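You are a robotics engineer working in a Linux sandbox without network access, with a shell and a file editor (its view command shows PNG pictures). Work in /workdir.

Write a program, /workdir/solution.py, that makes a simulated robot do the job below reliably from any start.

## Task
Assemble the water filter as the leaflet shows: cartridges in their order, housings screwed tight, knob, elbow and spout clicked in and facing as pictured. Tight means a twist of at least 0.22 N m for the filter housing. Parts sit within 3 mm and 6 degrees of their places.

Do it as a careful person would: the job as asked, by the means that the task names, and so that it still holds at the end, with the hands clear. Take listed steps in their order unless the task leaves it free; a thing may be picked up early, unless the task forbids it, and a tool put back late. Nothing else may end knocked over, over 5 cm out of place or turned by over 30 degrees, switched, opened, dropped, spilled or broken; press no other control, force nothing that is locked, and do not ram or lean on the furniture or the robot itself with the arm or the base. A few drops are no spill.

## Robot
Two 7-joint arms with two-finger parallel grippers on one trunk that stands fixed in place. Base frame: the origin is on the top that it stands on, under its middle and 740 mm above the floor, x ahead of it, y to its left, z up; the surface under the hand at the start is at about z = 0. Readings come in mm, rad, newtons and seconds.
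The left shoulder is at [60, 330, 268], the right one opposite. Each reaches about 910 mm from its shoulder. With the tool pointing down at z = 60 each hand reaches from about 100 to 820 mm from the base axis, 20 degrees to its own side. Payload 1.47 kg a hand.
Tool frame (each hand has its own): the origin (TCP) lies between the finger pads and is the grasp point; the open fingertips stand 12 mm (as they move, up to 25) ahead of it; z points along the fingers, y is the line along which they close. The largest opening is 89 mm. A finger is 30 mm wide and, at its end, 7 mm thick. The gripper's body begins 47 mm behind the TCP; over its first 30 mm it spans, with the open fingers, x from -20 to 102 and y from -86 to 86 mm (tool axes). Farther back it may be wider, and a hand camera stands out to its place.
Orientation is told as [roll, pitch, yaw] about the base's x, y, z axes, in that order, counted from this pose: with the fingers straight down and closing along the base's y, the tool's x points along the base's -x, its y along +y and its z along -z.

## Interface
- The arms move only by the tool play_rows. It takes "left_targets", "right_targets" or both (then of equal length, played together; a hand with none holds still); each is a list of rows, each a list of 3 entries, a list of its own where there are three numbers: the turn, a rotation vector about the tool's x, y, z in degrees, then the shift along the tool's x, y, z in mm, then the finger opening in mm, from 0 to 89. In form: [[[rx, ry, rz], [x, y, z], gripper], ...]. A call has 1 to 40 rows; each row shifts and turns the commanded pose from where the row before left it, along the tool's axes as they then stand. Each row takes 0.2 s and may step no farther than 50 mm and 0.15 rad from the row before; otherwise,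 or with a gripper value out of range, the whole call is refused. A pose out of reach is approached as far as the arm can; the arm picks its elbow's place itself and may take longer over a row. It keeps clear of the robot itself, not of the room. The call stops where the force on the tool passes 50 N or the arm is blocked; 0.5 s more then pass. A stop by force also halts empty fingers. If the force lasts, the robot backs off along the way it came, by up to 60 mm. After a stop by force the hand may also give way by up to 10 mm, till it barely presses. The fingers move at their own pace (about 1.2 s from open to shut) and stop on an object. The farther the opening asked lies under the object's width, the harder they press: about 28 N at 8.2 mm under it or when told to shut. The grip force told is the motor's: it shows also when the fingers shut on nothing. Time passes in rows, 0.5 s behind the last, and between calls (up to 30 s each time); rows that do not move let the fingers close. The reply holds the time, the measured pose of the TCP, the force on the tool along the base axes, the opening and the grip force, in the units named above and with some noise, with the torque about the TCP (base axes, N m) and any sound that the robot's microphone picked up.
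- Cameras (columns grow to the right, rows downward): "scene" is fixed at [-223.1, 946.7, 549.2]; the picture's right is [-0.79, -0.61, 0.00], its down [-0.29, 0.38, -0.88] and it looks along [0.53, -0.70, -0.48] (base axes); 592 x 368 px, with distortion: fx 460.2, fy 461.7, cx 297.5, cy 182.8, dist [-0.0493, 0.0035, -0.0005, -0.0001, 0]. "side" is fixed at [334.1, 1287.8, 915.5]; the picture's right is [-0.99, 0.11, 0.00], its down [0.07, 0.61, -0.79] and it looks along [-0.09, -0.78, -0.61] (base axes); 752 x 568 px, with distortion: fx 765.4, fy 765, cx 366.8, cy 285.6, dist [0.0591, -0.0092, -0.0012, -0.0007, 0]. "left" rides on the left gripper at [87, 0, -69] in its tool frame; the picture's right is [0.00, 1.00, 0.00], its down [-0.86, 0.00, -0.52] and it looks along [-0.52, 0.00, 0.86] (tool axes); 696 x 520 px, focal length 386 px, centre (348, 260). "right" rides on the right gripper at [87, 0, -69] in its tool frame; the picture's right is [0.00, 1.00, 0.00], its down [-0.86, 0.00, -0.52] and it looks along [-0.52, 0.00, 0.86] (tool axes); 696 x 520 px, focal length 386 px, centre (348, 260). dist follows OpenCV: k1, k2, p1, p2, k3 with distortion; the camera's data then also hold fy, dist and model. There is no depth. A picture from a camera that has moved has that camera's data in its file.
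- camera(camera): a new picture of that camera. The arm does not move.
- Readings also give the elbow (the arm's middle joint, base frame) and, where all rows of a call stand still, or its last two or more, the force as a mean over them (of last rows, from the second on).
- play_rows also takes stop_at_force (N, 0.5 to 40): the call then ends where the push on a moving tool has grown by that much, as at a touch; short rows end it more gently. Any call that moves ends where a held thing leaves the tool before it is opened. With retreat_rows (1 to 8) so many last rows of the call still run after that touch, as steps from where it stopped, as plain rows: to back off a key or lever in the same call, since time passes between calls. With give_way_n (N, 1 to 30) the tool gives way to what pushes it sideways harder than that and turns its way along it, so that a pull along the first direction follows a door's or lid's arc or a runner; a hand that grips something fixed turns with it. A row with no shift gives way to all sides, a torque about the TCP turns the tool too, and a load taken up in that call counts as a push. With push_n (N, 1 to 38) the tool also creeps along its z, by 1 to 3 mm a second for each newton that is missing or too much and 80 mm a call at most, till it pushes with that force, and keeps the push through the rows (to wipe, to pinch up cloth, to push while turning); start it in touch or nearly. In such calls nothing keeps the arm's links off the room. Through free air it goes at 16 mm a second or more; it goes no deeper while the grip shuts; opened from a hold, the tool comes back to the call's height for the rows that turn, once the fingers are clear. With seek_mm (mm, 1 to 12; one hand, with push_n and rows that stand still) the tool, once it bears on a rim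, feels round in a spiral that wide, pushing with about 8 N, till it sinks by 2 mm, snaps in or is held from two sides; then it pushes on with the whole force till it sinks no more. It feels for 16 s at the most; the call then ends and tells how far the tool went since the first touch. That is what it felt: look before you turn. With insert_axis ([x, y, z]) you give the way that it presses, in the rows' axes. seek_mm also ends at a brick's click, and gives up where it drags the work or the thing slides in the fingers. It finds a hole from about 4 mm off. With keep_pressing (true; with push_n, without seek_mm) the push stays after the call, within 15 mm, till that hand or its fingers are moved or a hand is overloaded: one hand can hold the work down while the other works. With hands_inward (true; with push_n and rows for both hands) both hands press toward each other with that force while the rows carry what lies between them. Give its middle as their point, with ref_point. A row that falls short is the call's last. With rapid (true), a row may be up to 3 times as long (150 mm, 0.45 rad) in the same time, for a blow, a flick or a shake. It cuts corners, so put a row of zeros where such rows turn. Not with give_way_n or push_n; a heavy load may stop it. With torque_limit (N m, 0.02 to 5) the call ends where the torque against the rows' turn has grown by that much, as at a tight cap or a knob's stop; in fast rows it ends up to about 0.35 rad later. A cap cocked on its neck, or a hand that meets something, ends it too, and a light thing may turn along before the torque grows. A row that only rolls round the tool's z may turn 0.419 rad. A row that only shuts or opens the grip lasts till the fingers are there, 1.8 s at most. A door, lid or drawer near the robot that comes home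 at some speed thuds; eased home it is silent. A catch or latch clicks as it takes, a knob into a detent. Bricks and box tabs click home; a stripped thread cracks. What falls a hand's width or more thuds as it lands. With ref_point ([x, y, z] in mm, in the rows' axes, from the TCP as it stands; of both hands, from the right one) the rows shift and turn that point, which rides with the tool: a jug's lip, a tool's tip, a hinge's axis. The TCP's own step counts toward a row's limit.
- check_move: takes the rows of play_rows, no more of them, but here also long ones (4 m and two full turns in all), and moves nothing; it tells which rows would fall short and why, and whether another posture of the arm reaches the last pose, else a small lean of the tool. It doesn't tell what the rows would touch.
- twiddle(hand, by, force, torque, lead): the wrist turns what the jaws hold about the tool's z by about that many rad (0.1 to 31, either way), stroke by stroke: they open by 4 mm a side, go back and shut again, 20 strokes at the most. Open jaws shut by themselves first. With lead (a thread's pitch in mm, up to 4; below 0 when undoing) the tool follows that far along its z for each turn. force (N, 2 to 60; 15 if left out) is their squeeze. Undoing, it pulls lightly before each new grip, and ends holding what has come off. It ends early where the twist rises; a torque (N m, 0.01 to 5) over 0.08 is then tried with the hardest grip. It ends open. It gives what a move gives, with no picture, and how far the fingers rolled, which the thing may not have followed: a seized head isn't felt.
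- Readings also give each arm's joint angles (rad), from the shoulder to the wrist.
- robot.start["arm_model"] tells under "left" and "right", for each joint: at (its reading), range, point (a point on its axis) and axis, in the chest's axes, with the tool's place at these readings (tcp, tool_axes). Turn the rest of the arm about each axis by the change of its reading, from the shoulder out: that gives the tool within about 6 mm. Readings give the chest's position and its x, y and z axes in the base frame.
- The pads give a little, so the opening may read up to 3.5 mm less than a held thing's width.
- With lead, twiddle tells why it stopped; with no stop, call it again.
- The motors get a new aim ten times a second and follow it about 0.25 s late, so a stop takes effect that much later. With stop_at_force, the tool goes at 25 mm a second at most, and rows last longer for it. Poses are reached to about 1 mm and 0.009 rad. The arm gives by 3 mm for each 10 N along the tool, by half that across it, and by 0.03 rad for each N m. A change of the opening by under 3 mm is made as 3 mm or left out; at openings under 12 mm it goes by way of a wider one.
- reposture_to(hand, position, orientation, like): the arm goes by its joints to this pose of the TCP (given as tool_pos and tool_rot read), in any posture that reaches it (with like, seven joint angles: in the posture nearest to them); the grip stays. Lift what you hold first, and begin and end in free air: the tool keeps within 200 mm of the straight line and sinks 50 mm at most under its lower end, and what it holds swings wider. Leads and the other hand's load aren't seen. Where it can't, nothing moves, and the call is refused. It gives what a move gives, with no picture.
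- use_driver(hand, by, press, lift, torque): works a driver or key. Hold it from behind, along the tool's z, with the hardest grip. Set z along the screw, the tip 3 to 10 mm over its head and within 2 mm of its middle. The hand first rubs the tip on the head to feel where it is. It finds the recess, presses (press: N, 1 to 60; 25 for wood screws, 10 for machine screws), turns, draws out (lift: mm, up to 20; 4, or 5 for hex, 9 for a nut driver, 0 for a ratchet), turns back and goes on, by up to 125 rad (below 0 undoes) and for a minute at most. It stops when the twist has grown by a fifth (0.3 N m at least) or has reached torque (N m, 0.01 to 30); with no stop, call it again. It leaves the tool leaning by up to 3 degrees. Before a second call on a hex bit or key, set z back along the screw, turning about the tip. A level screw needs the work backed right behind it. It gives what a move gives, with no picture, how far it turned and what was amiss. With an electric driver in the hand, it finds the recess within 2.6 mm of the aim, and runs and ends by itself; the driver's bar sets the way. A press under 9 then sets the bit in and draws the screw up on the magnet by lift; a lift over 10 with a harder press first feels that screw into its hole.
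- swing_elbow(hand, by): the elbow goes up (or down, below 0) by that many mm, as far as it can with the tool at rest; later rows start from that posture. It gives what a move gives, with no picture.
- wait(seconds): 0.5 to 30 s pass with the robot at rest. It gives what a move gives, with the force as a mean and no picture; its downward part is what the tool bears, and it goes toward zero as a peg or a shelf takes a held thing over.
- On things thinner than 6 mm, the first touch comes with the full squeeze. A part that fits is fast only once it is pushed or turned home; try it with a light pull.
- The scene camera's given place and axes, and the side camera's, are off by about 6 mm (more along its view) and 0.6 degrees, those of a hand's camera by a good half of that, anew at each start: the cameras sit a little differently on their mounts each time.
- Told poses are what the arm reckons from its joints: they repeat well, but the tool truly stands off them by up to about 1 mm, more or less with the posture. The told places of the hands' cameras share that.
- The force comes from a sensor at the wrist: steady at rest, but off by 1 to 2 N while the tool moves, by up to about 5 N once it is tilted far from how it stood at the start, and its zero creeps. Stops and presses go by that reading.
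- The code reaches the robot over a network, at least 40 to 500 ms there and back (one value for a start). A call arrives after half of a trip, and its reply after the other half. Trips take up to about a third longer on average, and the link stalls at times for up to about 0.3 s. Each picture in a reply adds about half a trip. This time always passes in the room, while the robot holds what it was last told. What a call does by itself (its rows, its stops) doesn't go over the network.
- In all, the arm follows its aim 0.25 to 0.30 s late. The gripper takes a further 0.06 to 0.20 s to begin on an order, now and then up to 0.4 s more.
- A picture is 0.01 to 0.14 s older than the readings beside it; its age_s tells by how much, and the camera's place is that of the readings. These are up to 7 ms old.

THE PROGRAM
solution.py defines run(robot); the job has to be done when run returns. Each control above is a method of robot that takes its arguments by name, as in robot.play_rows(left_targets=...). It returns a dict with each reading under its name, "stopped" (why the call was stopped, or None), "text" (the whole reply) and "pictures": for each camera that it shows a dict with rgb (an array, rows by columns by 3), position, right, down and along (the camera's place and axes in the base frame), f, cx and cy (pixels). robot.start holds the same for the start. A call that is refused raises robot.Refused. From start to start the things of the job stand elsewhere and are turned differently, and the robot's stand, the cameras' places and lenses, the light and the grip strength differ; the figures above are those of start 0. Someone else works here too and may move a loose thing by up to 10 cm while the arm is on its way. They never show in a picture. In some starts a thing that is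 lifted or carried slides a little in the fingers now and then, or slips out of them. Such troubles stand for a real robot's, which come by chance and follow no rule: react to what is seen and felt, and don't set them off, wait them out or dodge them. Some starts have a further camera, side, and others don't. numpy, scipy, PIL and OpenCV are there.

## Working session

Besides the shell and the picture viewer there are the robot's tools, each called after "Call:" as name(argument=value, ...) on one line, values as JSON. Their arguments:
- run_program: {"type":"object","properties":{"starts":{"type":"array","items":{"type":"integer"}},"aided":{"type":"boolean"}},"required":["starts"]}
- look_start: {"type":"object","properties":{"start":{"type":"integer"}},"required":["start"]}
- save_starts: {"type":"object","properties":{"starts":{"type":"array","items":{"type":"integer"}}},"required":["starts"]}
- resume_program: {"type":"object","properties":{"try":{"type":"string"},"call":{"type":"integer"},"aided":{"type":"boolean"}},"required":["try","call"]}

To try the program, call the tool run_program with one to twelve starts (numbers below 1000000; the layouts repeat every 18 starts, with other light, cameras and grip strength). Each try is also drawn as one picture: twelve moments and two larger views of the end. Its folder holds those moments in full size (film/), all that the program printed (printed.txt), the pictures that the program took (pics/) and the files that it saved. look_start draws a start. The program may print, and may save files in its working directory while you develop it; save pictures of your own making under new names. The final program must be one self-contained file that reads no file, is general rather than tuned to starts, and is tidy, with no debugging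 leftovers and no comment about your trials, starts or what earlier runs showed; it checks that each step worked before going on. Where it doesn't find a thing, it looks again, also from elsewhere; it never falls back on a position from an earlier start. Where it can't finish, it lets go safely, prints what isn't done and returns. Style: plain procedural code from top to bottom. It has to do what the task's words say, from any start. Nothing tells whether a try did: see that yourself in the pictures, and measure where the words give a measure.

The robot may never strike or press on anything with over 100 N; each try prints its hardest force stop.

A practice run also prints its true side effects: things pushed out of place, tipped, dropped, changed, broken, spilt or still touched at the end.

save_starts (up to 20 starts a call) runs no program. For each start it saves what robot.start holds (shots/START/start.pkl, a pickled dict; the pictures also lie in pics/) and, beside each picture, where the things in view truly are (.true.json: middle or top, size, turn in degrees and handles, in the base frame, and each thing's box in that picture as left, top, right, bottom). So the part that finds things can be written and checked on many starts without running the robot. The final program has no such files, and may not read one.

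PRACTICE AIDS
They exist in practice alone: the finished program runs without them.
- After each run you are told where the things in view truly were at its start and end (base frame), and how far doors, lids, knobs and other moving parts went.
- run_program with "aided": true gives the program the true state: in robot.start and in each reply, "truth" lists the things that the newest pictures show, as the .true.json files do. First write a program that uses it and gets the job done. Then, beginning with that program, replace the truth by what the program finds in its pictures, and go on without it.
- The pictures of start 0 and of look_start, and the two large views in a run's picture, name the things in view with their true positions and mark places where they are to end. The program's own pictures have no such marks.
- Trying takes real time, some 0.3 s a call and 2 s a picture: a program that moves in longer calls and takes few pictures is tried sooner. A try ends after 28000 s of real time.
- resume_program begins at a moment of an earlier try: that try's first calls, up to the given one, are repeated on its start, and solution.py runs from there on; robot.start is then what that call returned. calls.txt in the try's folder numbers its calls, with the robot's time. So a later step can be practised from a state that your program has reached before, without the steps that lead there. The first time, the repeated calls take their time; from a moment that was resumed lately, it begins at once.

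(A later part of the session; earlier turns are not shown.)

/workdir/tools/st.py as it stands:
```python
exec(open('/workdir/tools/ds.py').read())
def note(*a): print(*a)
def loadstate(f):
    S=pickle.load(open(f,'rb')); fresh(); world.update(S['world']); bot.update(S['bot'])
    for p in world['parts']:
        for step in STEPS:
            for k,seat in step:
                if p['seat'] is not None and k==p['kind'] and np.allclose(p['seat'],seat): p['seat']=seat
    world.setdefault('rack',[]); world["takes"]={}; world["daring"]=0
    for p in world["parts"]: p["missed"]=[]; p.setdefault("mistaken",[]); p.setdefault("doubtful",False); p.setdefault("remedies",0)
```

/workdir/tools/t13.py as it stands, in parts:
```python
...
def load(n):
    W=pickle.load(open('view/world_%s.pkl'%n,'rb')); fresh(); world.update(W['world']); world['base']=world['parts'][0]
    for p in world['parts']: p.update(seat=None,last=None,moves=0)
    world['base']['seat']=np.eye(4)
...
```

```bash
cd /workdir && cat src/k_main.py src/i_plan.py
```

```text
# ---------------------------------------------------------------- the job

def seat_at(place, height, facing=0):
    return pose(spin(Z, facing), [*place, height])


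# The leaflet's steps in their order, each with its parts and their poses on the base.
STEPS = [[("ring", seat_at(neck, PLATE)) for neck in NECKS],
         [(colour + " cartridge", seat_at(neck, PLATE)) for colour, neck in zip(("white", "black", "orange"), NECKS)],
         [("cap", seat_at(neck, 111)) for neck in NECKS],
         [("housing", seat_at(neck, 36)) for neck in NECKS],
         [("knob", seat_at(SHAFT, 38)), ("cup", seat_at(DRIP_RING, PLATE))],
         [("elbow", seat_at(INLET, 48, 90)), ("spout", seat_at(OUTLET, 34, 180))]]
MOST_TROUBLES = 9


def plan_fitting(part, seat, any_facing=False):
    """The move that puts a part in its seat, or only sets it into its socket facing any way."""
    kind = part["kind"]
    T = shifted(world["base"]["pose"] @ seat, FITS[kind][1] * Z)
    targets = turned_round(T, T[:3, 3]) if any_facing or kind not in FACING else [T]
    plan = plan_move(part, targets, 100 if any_facing else FITS[kind][2], LIP.get(kind, 0))
    return plan and {**plan, "end": "socket" if any_facing else "seat"}


def best_with_sequel(part, plans, plan_sequel):
    """Of these moves, the one that costs least together with what has to follow it."""
    was, options = part["pose"], []
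    for plan in filter(None, plans):
        part["pose"] = plan["leave"][3]
        sequel = plan_sequel()
        part["pose"] = was
        if sequel:
            options.append({**plan, "cost": plan["cost"] + sequel["cost"]})
    return min(options, key=lambda option: option["cost"], default=None)


def plan_standing(part, seat, spots):
    """A move that stands the part up, in its socket or on one of these spots, so that the next one can fit it."""
    if part["kind"] in FACING:
        plans = [plan_fitting(part, seat, any_facing=True)]
    else:
        plans = [plan_move(part, resting_at(part["kind"], UPRIGHT, spot)) for spot in spots]
    return best_with_sequel(part, plans, lambda: plan_fitting(part, seat))


def plan_laying(part, seat, spots):
    """A move that lays the part on its side on one of these spots, turned so that it can be stood up from there."""
    turns = [spin(X, 90), spin(X, -90)] if part["kind"] in FACING else [ROLLED] * (part["kind"] != "ring")
    for spot, turn in product(spots, turns):
        plans = [plan_move(part, [T]) for T in resting_at(part["kind"], turn, spot)[::2]]
        plan = best_with_sequel(part, plans, lambda: plan_fitting(part, seat) or plan_standing(part, seat, [spot]))
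        if plan:
            return plan
    return None


def plan_clearing(part, away_from):
    """A move that takes a part out of the way, to rest as it does now. One that leans is laid flat or else left to settle."""
    kind, now = part["kind"], part["pose"][:3, :3]
    turns = flat_rests(kind, now)[:1] + [now] * bool(leans(kind, now))
    spots = [] if kind in FACING and now[2, 2] > 0.9 else free_spots(part, away_from)
    return next(filter(None, (plan_move(part, resting_at(kind, turn, spot)) for turn, spot in product(turns, spots))), None)


def ways_to_draw(part, seat):
    """The clear shifts of a ring, along its rack or else over the table, after which a hand can fit it."""
    was = part["pose"]
    places = world["rack"] if 6 < was[2, 3] < 16 else free_spots(part)
    for by in sorted((np.r_[place[:2] - was[:2, 3], 0] for place in places), key=np.linalg.norm):
        if np.linalg.norm(by) > 30 and room_gap(apply(was, 8 * Z) + np.linspace(0.3, 1, 12)[:, None] * by, 28, part) > 0:
            part["pose"] = shifted(was, by)
            plan, part["pose"] = plan_fitting(part, seat), was
            if plan:
                yield by


def carry_out(part, seat, plan):
    """Takes the part and leaves it as planned. In its seat, it is made fast and checked."""
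    hand, kind = plan["hand"], part["kind"]
    part["moves"] += 1
    take(part, plan)
    if plan["end"] == "table":
        return put_down(hand, plan["leave"])
    T = put_on_base(hand, plan["leave"])
    if plan["end"] == "socket":
        return let_go(hand, T)
    fast = click_in(hand) if kind in CLICKING else kind != "housing" or screw_on(hand, world["base"]["pose"] @ seat)
    let_go(hand, T)
    if kind in ("knob", "elbow") and not bot["clicked"]:
        fast = press_on_top(hand, part) or fast
    if not fast:
        raise Trouble(f"the {kind} does not come fast")
    world["daring"] = 0
    check_fitting(hand, part, seat)


def clear_away(part, places):
    plan = plan_clearing(part, places)
    if plan:
        carry_out(part, None, plan)
    return bool(plan)


def find_missing(kind):
    """Looks for a part that is not in sight: under the parts that stand raised, and all over the table."""
    part = next(part for part in world["parts"] if part["kind"] == kind and part["seat"] is None)
    for other in loose_parts():
        place = centre_of(other)
        if lowest(other["kind"], other["pose"]) > 4 and other["kind"] not in ("ring", "spout") and clear_away(other, [place]):
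            part["last"] = place[:2]
            break
    if not search(part):
        raise Trouble(f"no {kind} is to be seen")


def advance(kind, seat):
    """Makes the next move that brings such a part nearer to this seat. Tells whether there was one."""
    if all(part["kind"] != kind for part in loose_parts()):
        find_missing(kind)
    for part in loose_parts():
        if part["kind"] == kind and part["doubtful"] and part["pose"] is not None:
            look_closely(part)
    free = [part for part in loose_parts() if part["kind"] == kind and not lies_under(part)]
    axis = apply(world["base"]["pose"] @ seat, np.arange(0, 60, 5)[:, None] * Z)
    for part in loose_parts():
        if distance_to(axis, solids_of(part)).min() < bounds(SHAPES[kind])[1][1]:
            if part["kind"] != kind and clear_away(part, axis[:1]):
                return True
            on_neck = np.linalg.norm((centre_of(part) - axis[0])[:2]) < 8
            if part["kind"] == kind == "ring" and on_neck and press_ring(part, seat):
                return True
            if part["kind"] == kind:
                free = [part]
    for planner in (lambda part: plan_fitting(part, seat), lambda part: plan_standing(part, seat, free_spots(part)),
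                    lambda part: plan_laying(part, seat, free_spots(part)[:4])):
        options = [(plan["cost"], k, plan) for k, plan in enumerate(map(planner, free)) if plan]
        if options:
            _, k, plan = min(options)
            carry_out(free[k], seat, plan)
            return True
    return kind == "ring" and any(draw_ring(part, by) for part in free for by in ways_to_draw(part, seat))


def make_room(kind, seat):
    """Where no hand can get at a part or its seat: looks more closely, then shifts the part, then its neighbours."""
    ours = [part for part in loose_parts() if part["kind"] == kind]
    for part in sorted(ours, key=lambda part: part["remedies"]):
        part["remedies"] += 1
        if part["remedies"] == 1:
            if clutter_distance(centre_of(part)[None] + 70 * Z)[0] < 90:
                look_round(centre_of(part))
            look_closely(part)
            return strike_from_clutter(solids_of(part), 28, lowest(kind, part["pose"]) + 44)
        if part["remedies"] % 3 == 2 and not lies_under(part) and clear_away(part, [centre_of(part)]):
            return
    places = [centre_of(part) for part in ours] + [apply(world["base"]["pose"], seat[:3, 3])]
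    others = [(min(np.linalg.norm((centre_of(other) - place)[:2]) for place in places), other)
              for other in loose_parts() if other["kind"] != kind]
    for distance, other in sorted(others, key=lambda near: near[0] + 60 * near[1]["moves"]):
        if distance < 150 and clear_away(other, places):
            return
    world["daring"] = min(world["daring"] + 3, 9)
    raise Trouble(f"no hand can get at the {kind}")


def open_seats(step):
    return [(kind, seat) for kind, seat in step if all(part["seat"] is not seat for part in world["parts"])]


def inspect():
    """Looks at the base from four sides, to see where it stands and whether the parts that show on it are still home."""
    place = world["base"]["pose"][:3, 3]
    views = close_views(place + 50 * Z)
    try:
        refit_base(views)
    except Trouble:
        base = find_base(views, place[:2] - 200, place[:2] + 200, 4)
        move_base(look_for_base()[0] if base is None else base)
        views = close_views(world["base"]["pose"][:3, 3] + 50 * Z)
        refit_base(views)
    housed = [part["seat"][1, 3] for part in fitted_parts() if part["kind"] == "housing"]
    for part in fitted_parts():
        if part["kind"] == "housing" or part["seat"][1, 3] not in housed:
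            check_seat(part, views)
    return views


def fell_on_its_seat(part, views):
    """Whether a lost part has dropped just where it was to go. One that is not screwed or clicked may then be home."""
    loose = part["kind"] in ("housing", *CLICKING)
    for kind, seat in open_seats(chain(*STEPS)):
        if kind == part["kind"]:
            if is_seated(part, shifted(seat, loose * FITS[kind][1] * Z), views) and not loose:
                part["seat"] = seat
            if part["pose"] is not None:
                return True
    return False


def catch_up():
    """Checks the work so far, and finds the parts that got lost."""
    views = inspect()
    world["in doubt"] = False
    for part in world["parts"]:
        if part["pose"] is None and part["last"] is not None and not fell_on_its_seat(part, views) and not search(part):
            part["last"] = None


def draw_up(hand):
    """Lifts a hand, with what it holds, over the things on the table."""
    balls = riding_balls(hand)
    low = (apply(tool_pose(hand), balls[:, :3])[:, 2] - balls[:, 3]).min()
    if low < 150:
        way = Z if bot["held"][hand] else unit(0.6 * Z - tool_pose(hand)[:3, 2])
        nudge(hand, min((150 - low) / way[2], 80) * way, 8)
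        nudge(hand, max(0, 150 - low - 80 * way[2]) * Z, 8)


def places_to_leave(hand):
    """Ways to put the held part back where it came from, or else on a free spot.

    The free spot comes first for a ring that leans and for a part that has been tried from its place again and again.
    """
    part = bot["held"][hand]
    kind, (_, _, way, was) = part["kind"], part["home"]
    elsewhere = (best_way(hand, part, resting_at(kind, turn, spot), part["in_hand"], part["width"], False, CRUISE_HEIGHT + 10)
                 for turn, spot in product(flat_rests(kind, was), free_spots(part, [was[:3, 3]] * (part["moves"] > 2))))
    askew = kind == "ring" and max(tilt_between(was, np.eye(4)), tilt_between(way[1] @ part["in_hand"], was)) > 8
    stuck = part["moves"] > 2 and part["moves"] % 2 and was[2, 2] < 0.9
    return chain([] if askew or stuck else [part["home"]], islice(filter(None, elsewhere), 2), [part["home"]])


def recover(hand):
    """Gets a hand free and up after a trouble."""
    for leg in places_to_leave(hand) if bot["held"][hand] else [None]:
        try:
            draw_up(hand)
            check_load(hand)
            if bot["held"][hand]:
                put_down(hand, leg)
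            return
        except Trouble as trouble:
            print(trouble)


def assemble():
    """Makes move after move for the first of the leaflet's steps that is not done, till none is left or too much goes wrong."""
    troubles = np.zeros(len(STEPS), int)
    for move_number in range(120):
        number = next((k for k, step in enumerate(STEPS) if open_seats(step)), -1)
        if troubles[number] > MOST_TROUBLES or any(bot["held"].values()):
            return
        world.update(unrest=0.6 * troubles[number], takes={})
        seats = open_seats(STEPS[number])
        try:
            if world["in doubt"] or not seats:
                catch_up()
                if not any(map(open_seats, STEPS)):
                    return
            elif not any(advance(kind, seat) for kind, seat in seats):
                make_room(*seats[0])
        except Trouble as trouble:
            print(trouble)
            troubles[number] += 1
            for hand in HANDS:
                recover(hand)


def withdraw(hand):
    """Lowers what the hand still holds till it rests, lets go, and parks the arm."""
    if bot["held"][hand]:
        nudge(hand, -tool_pose(hand)[2, 3] * Z, 4, touch=3)
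        let_go(hand, tool_pose(hand) @ bot["held"][hand]["in_hand"])
    park(hand)


def run(robot):
    begin(robot)
    for attempt in range(2):
        try:
            survey()
            assemble()
            break
        except Trouble as trouble:
            print(trouble)
    for hand in HANDS:
        try:
            withdraw(hand)
        except Trouble as trouble:
            print(trouble)
    left = [kind for step in STEPS for kind, _ in open_seats(step)]
    print("Not in place: " + ", ".join(left) if left else "The water filter is assembled.")
# ---------------------------------------------------------------- planning grips and moves

# Where a part may be taken: the grip's middle, the line along which the fingers close, the width there,
# how far the fingertips should reach past that middle, and what it costs to choose this grip.
CARTRIDGE_GRIPS = [((0, 0, 68), Y, 31.6, 13, 0)]
GRIPS = {
    "ring": [((0, 21, 2.4), Y, 10.3, 2.4, 0)],
    "white cartridge": CARTRIDGE_GRIPS, "black cartridge": CARTRIDGE_GRIPS, "orange cartridge": CARTRIDGE_GRIPS,
    "cap": [((0, 0, 6.5), Y, 39.2, 5, 0), ((0, 0, 3.5), Y, 39.2, 5, 3)],
    "housing": [((0, 0, 84), Y, 51.2, 14, 0), ((0, 0, 55), Y, 50, 12, 2), ((0, 0, 25), Y, 50, 12, 4)],
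    "knob": [((0, 0, 12), Y, 25.8, 8, 0), ((0, 0, 4), Y, 25.8, 8, 4)],
    "cup": [((0, 0, 15), Y, 44, 7, 0), ((0, 0, 6), Y, 44, 7, 3)],
    "elbow": [grip for side in (1, -1) for grip in (((8.7, 0, 16), side * X, 34.6, 9, 0), ((4, 0, 16), side * Y, 17, 10, 1),
                                                    ((0, 0, 6.45), side * Z, 40.1, 7, 3))],
    "spout": [((8, 0, 138), side * Y, 10.2, 16, 0) for side in (1, -1)]
    + [((0, 0, z), spin(Z, roll) @ X, 10.2, 4, 2 + abs(z - 75) / 15 + (roll % 180 > 0))
       for roll in range(0, 360, 18) for z in (55, 75, 92)]}
# The level on a part that the fingers have to stay above when it is put in its place.
LIP = {"cup": 6, "elbow": 1.5, "white cartridge": 20, "black cartridge": 20, "orange cartridge": 20}
PAD_FACES = np.array(list(product(range(-15, 16, 5), (-0.5, 0.5), range(-40, 1, 5))))
PAD_OFFSETS = np.array(list(product(np.arange(-12, 12.1, 1.5), np.arange(2, 17, 0.5))))


def lowest(kind, T):
    return bounds(placed(SHAPES[kind], T))[0][2]


def alike(kind, T):
    """The poses in which a round part looks the same as in this one, the first with its y level."""
    if kind in FACING:
        return [T]
    level = np.cross(Z, T[:3, 2]) if abs(T[2, 2]) < 0.9999 else Y
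    T = pose(np.c_[np.cross(unit(level), T[:3, 2]), unit(level), T[:3, 2]], T[:3, 3])
    ends = [T] + [T @ pose(INVERTED, 2 * middle(kind))] * (kind == "ring" or "cartridge" in kind)
    return [end @ pose(spin(Z, roll)) for end in ends for roll in range(0, 360, 15)]


def turned_round(T, about, yaws=range(0, 360, 15)):
    return [pose(spin(Z, yaw), about) @ pose(None, -np.asarray(about)) @ T for yaw in yaws]


def grip_in(grip, turn, aside, floors):
    """The tool's pose in the part's axes for this grip and turn, about so far aside, with the fingers above each floor.

    A floor is (its upward direction in the part's axes, its level). Also gives what the grip lacks; None if there is none.
    """
    centre, _, width, depth, cost = grip
    tips = centre + np.c_[-PAD_OFFSETS[:, 0], 0 * PAD_OFFSETS[:, 0], PAD_OFFSETS[:, 1]] @ turn.T
    lack = cost + abs(aside) / 2.5 + ((PAD_OFFSETS[:, 0] - aside) / 12) ** 2 + 3 * (1 - PAD_OFFSETS[:, 1] / depth) ** 2
    for up, level in floors:
        lack[tips @ up - 15 * abs(turn[:, 0] @ up) - (width / 2 + 12) * abs(turn[:, 1] @ up) < level + 1.3] = np.inf
    best = lack.argmin()
    return (pose(turn, tips[best] - fingertip(width) * turn[:, 2]), lack[best]) if np.isfinite(lack[best]) else None


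def way_at(kind, T, in_hand, rise):
    """The tool's poses for a part resting in this pose: drawn back, gripping, and with the part lifted clear.

    The hand stands upright over a ring, also if that leans. Near the foot of an arm, it rises outward.
    """
    tool = T @ inverse(in_hand)
    if kind == "ring":
        tool = pose(tool_turn(heading(-tool[:3, 0])), apply(tool, 23 * Z) + 23 * Z)
    from_foot = min(((tool[:3, 3] - shoulder) * [1, 1, 0] for shoulder in bot["shoulder"].values()), key=np.linalg.norm)
    outward = np.clip(140 - np.linalg.norm(from_foot), 0, 25) * unit(from_foot)
    return [shifted(tool, 120 * unit(0.6 * Z - tool[:3, 2])), tool, shifted(tool, rise * Z + outward)]


def rise_from(part, T):
    """How far the part has to go up from this pose to be above all that stands near."""
    near = [bounds([solid])[1][2] for solid in other_solids(part, np.inf) if np.linalg.norm((solid[0] - T)[:2, 3]) < 110]
    return max(45, max([CRUISE_HEIGHT + 10] + [top + 30 for top in near]) - lowest(part["kind"], T))


def best_way(hand, part, poses, in_hand, width, taking, rise):
    """Of these poses of the part, the one where the hand can best take or leave it: (cost, joints, way, pose) or None."""
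    kind = part["kind"]
    balls = hand_balls((wide_for if taking else loose_for)(kind, width))
    back, tool, _ = way_at(kind, poses[0], in_hand, rise)
    passing = np.vstack([apply(tool + share * (back - tool), balls[:, :3]) for share in np.arange(12) / 15])
    if (distance_to(passing, placed(SHAPES[kind], poses[0])).reshape(12, -1) < balls[:, 3] - 1).any():
        return None
    if distance_to(apply(tool, PAD_FACES * [1, width, 1] + fingertip(width) * Z), placed(SHAPES[kind], poses[0])).min() < -3:
        return None
    ways = [way_at(kind, T, in_hand, rise)[::1 if taking else -1] for T in poses]
    found = reach(hand, ways, np.vstack([balls, hand_balls(width)[len(BODY_BALLS):]]), part)
    return found and (found[0], found[1], ways[found[2]], poses[found[2]])


def wide_for(kind, width):
    """How wide the fingers are opened to come down round a part."""
    return 22 if kind == "ring" else width + 11


def loose_for(kind, width):
    """How wide they are opened to let it go."""
    return 14 if kind == "ring" else width + 10


def is_level(kind, T, closing):
    """Whether fingers that close along this line of a part stand alike. A leaning ring is taken at its high side."""
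    if kind == "ring":
        return abs(T[2, 2]) > 0.995 or T[2, 1] > 1.3 * abs(T[2, 0])
    return abs(T[2, :3] @ closing) < 0.2


def plan_move(part, targets, lean=100, lip=0):
    """The best way to take a part and leave it in one of these poses, which all stand alike; None if there is none.

    The hand may lean by so many degrees there, and its fingers stay above the lip, a level on the part.
    """
    kind, sources = part["kind"], alike(part["kind"], part["pose"])
    floor, options = lowest(kind, part["pose"]), []
    for grip, angle in product(GRIPS[kind], range(-180, 180, 15)):
        ahead = spin(grip[1], angle) @ (X if grip[1][2] else -Z)
        turn = np.c_[np.cross(grip[1], ahead), grip[1], ahead]
        level = [T for T in sources if is_level(kind, T, grip[1]) and T[2, :3] @ ahead < 0.1]
        level = [T for T in level if abs(T[2, :3] @ ahead - min(T[2, :3] @ ahead for T in level)) < 0.15]
        tilts = [np.degrees(np.arccos(np.clip(-T[2, :3] @ ahead, -1, 1))) for T in level[:1] + targets[:1]]
        if not level or tilts[1] > lean + 2 or abs(targets[0][2, :3] @ grip[1]) > 0.2:
            continue
        if kind == "ring" and (angle or tilts[0] > 35):
            continue
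        floors = [(level[0][2, :3], floor - level[0][2, 3]),
                  (targets[0][2, :3], lip or lowest(kind, targets[0]) - targets[0][2, 3])]
        grips = [grip_in(grip, turn, 0, [])] if kind == "ring" else [grip_in(grip, turn, aside, floors) for aside in (0, 8, -8)]
        for tool, lack in filter(None, grips):
            cost = lack + sum((tilt / 45) ** 2 for tilt in tilts) / 2 + tilts[1] / 15 * (lean < 60)
            for missed in part["missed"]:
                cost += 2 * (np.linalg.norm(apply(tool - missed, 20 * Z)) < 12) + (abs(tool - missed)[:3, :3].max() < 0.3)
            options.append((cost + world["chance"].uniform(0, world["unrest"]), grip[2], inverse(tool), level))
    best, rises = None, [rise_from(part, T) for T in (part["pose"], targets[0])]
    for number, (cost, width, in_hand, level) in enumerate(sorted(options, key=lambda option: option[0])):
        for hand in HANDS:
            total = cost + 0.5 * (not is_parked(other_hand(hand)))
            if best and (total + 1.5 > best["cost"] or number > best["number"] + 3):
                continue
            key = hand, np.round([part["pose"], in_hand], 2).tobytes()
            if key not in world["takes"]:
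                world["takes"][key] = best_way(hand, part, level, in_hand, width, True, rises[0])
            take = world["takes"][key]
            leave = take and best_way(hand, part, targets, in_hand, width, False, rises[1])
            if leave and (best is None or total + take[0] + leave[0] < best["cost"]):
                best = {"cost": total + take[0] + leave[0], "number": best["number"] if best else number, "hand": hand,
                        "width": width, "in_hand": in_hand, "take": take, "leave": leave, "end": "table"}
    return best


def free_spots(part, away_from=()):
    """Places on the table with room all round, the roomiest and nearest first."""
    base = world["base"]["pose"][:2, 3]
    spots = lattice(np.r_[90, base[1] - 520], np.r_[base[0] + 300, base[1] + 520], 20).reshape(-1, 2)
    for place, distance in [(place, 170) for place in away_from] + [(place, 95) for place in world["rack"]]:
        spots = spots[np.linalg.norm(spots - place[:2], axis=1) > distance]
    solids = world["fixed"] + [solid for other in world["parts"] if other is not part for solid in solids_of(other)]
    room = np.min([np.minimum(distance_to(points, solids, 110.0), clutter_distance(points))
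                   for points in (np.c_[spots, np.full(len(spots), z)] for z in (10, 90))], 0)
    here = centre_of(part)[:2] if part["pose"] is not None else base
    cost = np.linalg.norm(spots - here, axis=1) / 12 + np.linalg.norm(spots - base, axis=1) / 20 - room
    cost += world["chance"].uniform(0, 15, len(spots))
    chosen, needed = [], 60 if part["kind"] in ("housing", "spout") else 42
    for k in np.argsort(cost):
        if room[k] > needed and all(np.linalg.norm(spots[k] - spot) > 90 for spot in chosen):
            chosen.append(spots[k])
    return chosen[:8]


def flat_rests(kind, like):
    """The ways in which a part can rest on the bare table, the one most like this pose first."""
    turns = [turn for turn in rests(kind) if kind not in FACING or abs(turn[2, 2]) < 0.5]
    return sorted(turns, key=lambda turn: -turn[2] @ like[2, :3])


def resting_at(kind, turn, spot):
    """The poses of a part that rests on this spot of the table like this, at any yaw."""
    T = pose(turn, np.r_[spot, 0] - turn @ middle(kind) * [1, 1, 0])
    T = shifted(T, -lowest(kind, T) * Z)
    return turned_round(T, np.r_[spot, 0])


def lies_under(part):
    """The loose parts that lie on this one or lean over it."""
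    return [other for other in world["parts"] if other is not part and other["pose"] is not None and other["seat"] is None
            and any(overlaps(part["kind"], shifted(part["pose"], up * Z), solids_of(other)) for up in (6, 12, 25, 50))
            and centre_of(other)[2] > centre_of(part)[2]]
```

```bash
cd /workdir && ls -la runs/042_start175 runs/042_start176 runs/042_start177 | head -50; ls -la runs/042_start175/pics | tail -5; for d in runs/042_start1*; do echo $d $(stat -c %y $d/printed.txt 2>/dev/null) $(tail -1 $d/calls.txt 2>/dev/null); done; cat tools/fv.py
```

```text
runs/042_start175:
total 1652
drwxr-xr-x   4 agent agent    4096 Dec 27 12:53 .
drwxr-xr-x 152 agent agent    4096 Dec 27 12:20 ..
-rw-r--r--   1 agent agent    8229 Jan  1  1970 calls.txt
drwxr-xr-x   2 agent agent    4096 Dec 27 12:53 film
-rw-r--r--   1 agent agent 1541814 Jan  1  1970 film.png
drwxr-xr-x   2 agent agent    4096 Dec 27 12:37 pics
-rw-r--r--   1 agent agent      37 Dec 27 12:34 printed.txt
-rw-r--r--   1 agent agent  111352 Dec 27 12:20 solution.py

runs/042_start176:
total 148
drwxr-xr-x   4 agent agent   4096 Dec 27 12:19 .
drwxr-xr-x 152 agent agent   4096 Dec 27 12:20 ..
drwxr-xr-x   2 agent agent  20480 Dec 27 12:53 .link
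drwxr-xr-x   2 agent agent   4096 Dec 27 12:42 pics
-rw-r--r--   1 agent agent      0 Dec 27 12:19 printed.txt
-rw-r--r--   1 agent agent 111352 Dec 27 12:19 solution.py

runs/042_start177:
total 144
drwxr-xr-x   4 agent agent   4096 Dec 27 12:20 .
drwxr-xr-x 152 agent agent   4096 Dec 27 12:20 ..
drwxr-xr-x   2 agent agent  20480 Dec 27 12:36 .link
drwxr-xr-x   2 agent agent   4096 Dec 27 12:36 pics
-rw-r--r--   1 agent agent      0 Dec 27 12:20 printed.txt
-rw-r--r--   1 agent agent 111352 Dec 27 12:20 solution.py
-rw-r--r-- 1 agent agent 409793 Jan  1  1970 441_left.png
-rw-r--r-- 1 agent agent    195 Jan  1  1970 449_left.json
-rw-r--r-- 1 agent agent 441521 Jan  1  1970 449_left.png
-rw-r--r-- 1 agent agent    194 Jan  1  1970 453_left.json
-rw-r--r-- 1 agent agent 439299 Jan  1  1970 453_left.png
runs/042_start174 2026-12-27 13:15:30.715072248 +0000 655 1489.2 s reposture_to
runs/042_start175 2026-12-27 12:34:05.582981418 +0000 379 738.3 s camera
runs/042_start176 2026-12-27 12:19:59.233286890 +0000
runs/042_start177 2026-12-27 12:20:48.358872442 +0000
runs/042_start178 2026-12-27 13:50:26.995148865 +0000 1354 2853.9 s reposture_to
runs/042_start179 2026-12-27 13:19:46.019081579 +0000 711 1616.3 s reposture_to
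runs/042_start180 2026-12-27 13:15:40.695072613 +0000 666 1513.0 s reposture_to
runs/042_start181 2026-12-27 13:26:17.951095904 +0000 798 1818.5 s reposture_to
runs/042_start182 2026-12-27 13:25:36.483094388 +0000 828 1879.9 s reposture_to
runs/042_start183 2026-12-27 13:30:19.243104723 +0000 756 1994.7 s reposture_to
runs/042_start184 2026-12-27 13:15:45.487072788 +0000 662 1522.4 s reposture_to
runs/042_start185 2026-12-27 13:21:24.303085171 +0000 774 1732.2 s reposture_to
# views of a final-build run, rebuilt from its pictures
exec(open('/workdir/tools/st.py').read())
def finalviews(d,lo=0,hi=99999):
    out=[]
    for f in sorted(glob.glob('/workdir/runs/'+d+'/pics/*.png'),key=lambda f:int(os.path.basename(f).split('_')[0])):
        n,h=os.path.basename(f)[:-4].split('_'); n=int(n)
        if n==0 or not lo<=n<=hi: continue
        j=json.load(open(f[:-3]+'json')); told=pose(Rotation.from_matrix(np.c_[j['right'],j['down'],j['along']]).as_matrix(),j['position'])
        out.append({'hand':h,'rgb':cv2.imread(f)[...,::-1].copy(),'told':told,'f':j['f'],'centre':np.array([j['cx'],j['cy']])-0.5,'tool':told@inverse(CAMERA),'joints':{},'gap':89,'call':n})
    return out
```

View /workdir/runs/042_start178/film.png

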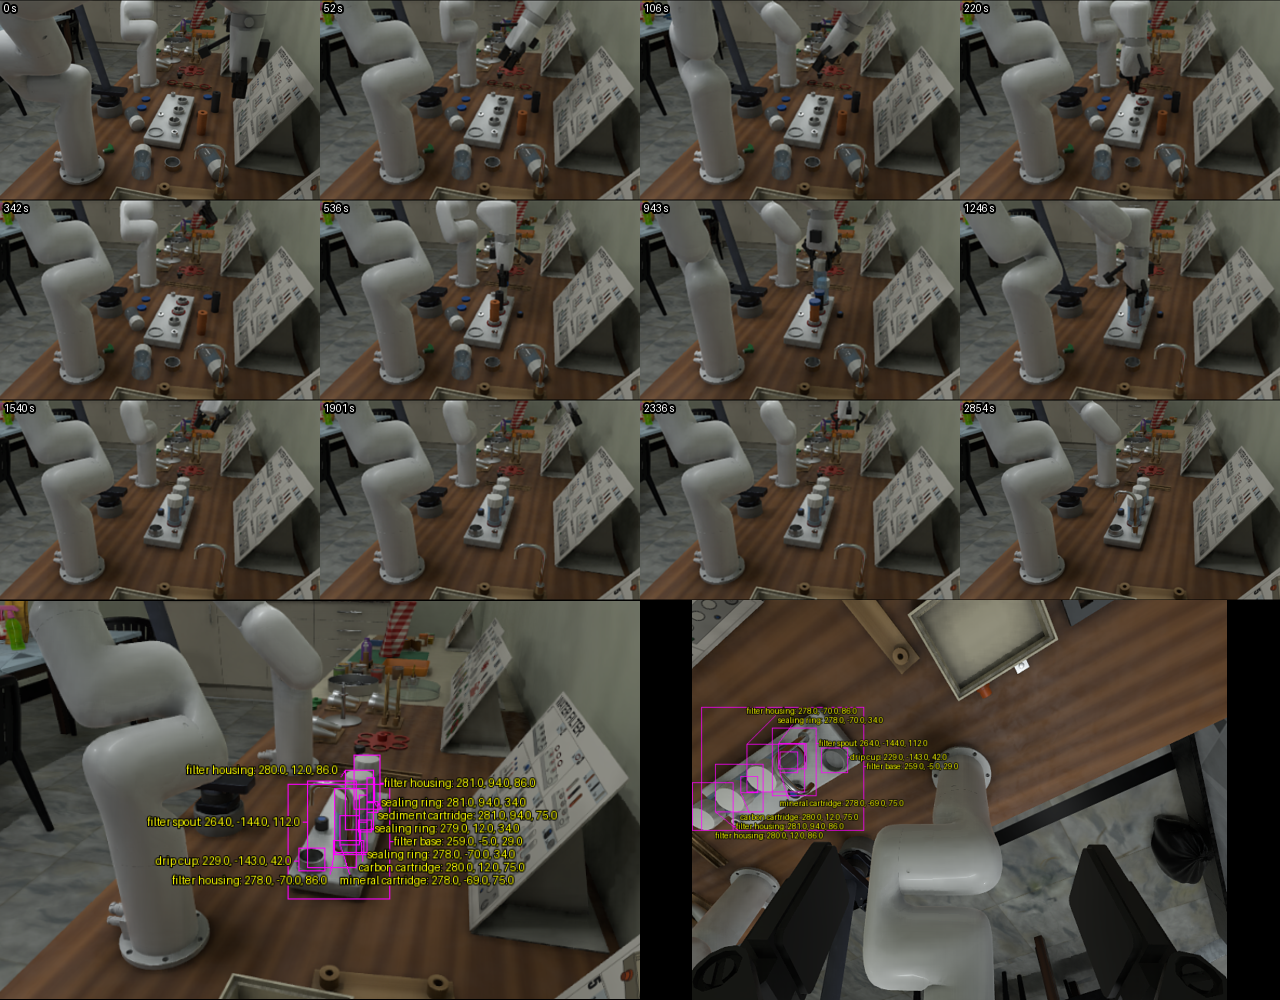

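```bash
cd /workdir && awk '$2>1380 && $2<1560' runs/042_start178/calls.txt | tr '\n' ';' | cut -c1-3000; echo; python3 - <<'E'
import glob,json,os
fs=sorted(glob.glob('/workdir/runs/042_start178/pics/*.json'),key=lambda f:int(os.path.basename(f).split('_')[0]))
for f in fs:
    n=int(os.path.basename(f).split('_')[0])
    if 690<n<860:
        j=json.load(open(f)); print(os.path.basename(f),[round(v) for v in j['position']],[round(v,2) for v in j['along']])
E
```

```text
615 1380.3 s play_rows;616 1381.6 s play_rows;617 1384.5 s play_rows;618 1386.2 s play_rows;619 1387.6 s play_rows;620 1389.8 s play_rows;621 1391.8 s play_rows;622 1393.6 s play_rows;623 1393.9 s camera;624 1412.1 s reposture_to;625 1414.8 s reposture_to;626 1416.1 s reposture_to;627 1418.0 s play_rows;628 1418.5 s camera;629 1420.0 s play_rows;630 1425.5 s play_rows;631 1427.3 s play_rows;632 1429.0 s play_rows;633 1430.8 s play_rows;634 1433.3 s play_rows;635 1436.9 s reposture_to;636 1439.2 s reposture_to;637 1441.0 s reposture_to;638 1442.5 s reposture_to;639 1444.2 s reposture_to;640 1446.0 s reposture_to;641 1448.6 s reposture_to;642 1451.3 s reposture_to;643 1452.8 s reposture_to;644 1453.1 s camera;645 1455.1 s play_rows;646 1460.6 s play_rows;647 1463.3 s play_rows;648 1464.6 s play_rows;649 1465.9 s play_rows;650 1468.1 s play_rows;651 1469.8 s play_rows;652 1473.8 s reposture_to;653 1477.8 s reposture_to;654 1480.3 s reposture_to;655 1482.8 s reposture_to;656 1484.4 s play_rows;657 1484.8 s camera;658 1486.2 s play_rows;659 1491.7 s play_rows;660 1493.4 s play_rows;661 1494.9 s play_rows;662 1496.8 s play_rows;663 1499.2 s play_rows;664 1507.3 s reposture_to;665 1511.9 s reposture_to;666 1514.0 s play_rows;667 1515.1 s play_rows;668 1515.4 s camera;669 1519.9 s reposture_to;670 1520.9 s play_rows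;671 1521.2 s camera;672 1524.0 s reposture_to;673 1525.2 s play_rows;674 1525.5 s camera;675 1527.7 s reposture_to;676 1528.7 s play_rows;677 1529.1 s camera;678 1540.0 s reposture_to;679 1541.5 s play_rows;680 1541.9 s camera;681 1543.6 s reposture_to;682 1544.7 s play_rows;683 1545.1 s camera;684 1547.9 s reposture_to;685 1549.7 s play_rows;686 1550.1 s camera;687 1558.5 s reposture_to;688 1559.5 s play_rows;689 1559.8 s camera;

691_right.json [208, -58, 152] [0.13, -0.5, -0.85]
704_right.json [206, -56, 253] [0.14, -0.51, -0.85]
709_right.json [201, -155, 192] [-0.58, -0.42, -0.7]
727_right.json [-1, -99, 193] [0.62, -0.36, -0.69]
741_left.json [165, -34, 193] [-0.36, -0.62, -0.69]
752_left.json [380, 115, 311] [-0.39, -0.39, -0.84]
755_left.json [141, 115, 311] [0.38, -0.38, -0.84]
758_left.json [140, -125, 311] [0.39, 0.39, -0.84]
761_left.json [381, -125, 310] [-0.39, 0.39, -0.84]
765_left.json [316, 161, 430] [-0.0, -0.0, -1.0]
768_left.json [197, 241, 430] [0.0, -0.0, -1.0]
771_left.json [197, 80, 430] [-0.0, 0.0, -1.0]
774_left.json [389, 156, 430] [-0.0, -0.0, -1.0]
778_left.json [610, 132, 430] [-0.0, 0.0, -1.0]
781_left.json [86, 152, 431] [0.0, -0.0, -1.0]
784_left.json [357, 397, 430] [-0.0, 0.0, -1.0]
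787_left.json [558, 390, 430] [0.0, 0.0, -1.0]
790_left.json [136, 428, 430] [-0.0, 0.0, -1.0]
795_right.json [333, -168, 430] [0.0, 0.0, -1.0]
798_right.json [567, -151, 430] [0.0, 0.0, -1.0]
801_right.json [90, -124, 430] [-0.01, 0.0, -1.0]
804_right.json [362, -413, 430] [-0.0, 0.0, -1.0]
807_right.json [567, -400, 430] [-0.0, 0.0, -1.0]
810_right.json [147, -431, 430] [-0.0, -0.0, -1.0]
815_left.json [55, 822, 351] [-0.24, -0.23, -0.94]
819_left.json [-101, 823, 351] [0.23, -0.24, -0.94]
822_left.json [-142, 625, 302] [0.38, 0.39, -0.84]
826_left.json [97, 625, 301] [-0.39, 0.39, -0.84]
831_left.json [380, 115, 311] [-0.39, -0.38, -0.84]
834_left.json [140, 116, 310] [0.39, -0.39, -0.84]
837_left.json [139, -124, 310] [0.39, 0.39, -0.84]
840_left.json [380, -125, 311] [-0.39, 0.39, -0.84]
843_left.json [316, 161, 431] [0.0, -0.0, -1.0]
846_left.json [196, 240, 431] [0.0, -0.0, -1.0]
849_left.json [196, 81, 430] [0.0, 0.0, -1.0]
852_left.json [367, 280, 301] [-0.39, -0.38, -0.84]
856_left.json [169, 238, 350] [0.24, -0.24, -0.94]
859_left.json [126, 40, 300] [0.39, 0.39, -0.84]
```

```bash
cd /workdir && cmp solution.py runs/042_start185/solution.py && echo same
```

```text
same
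```

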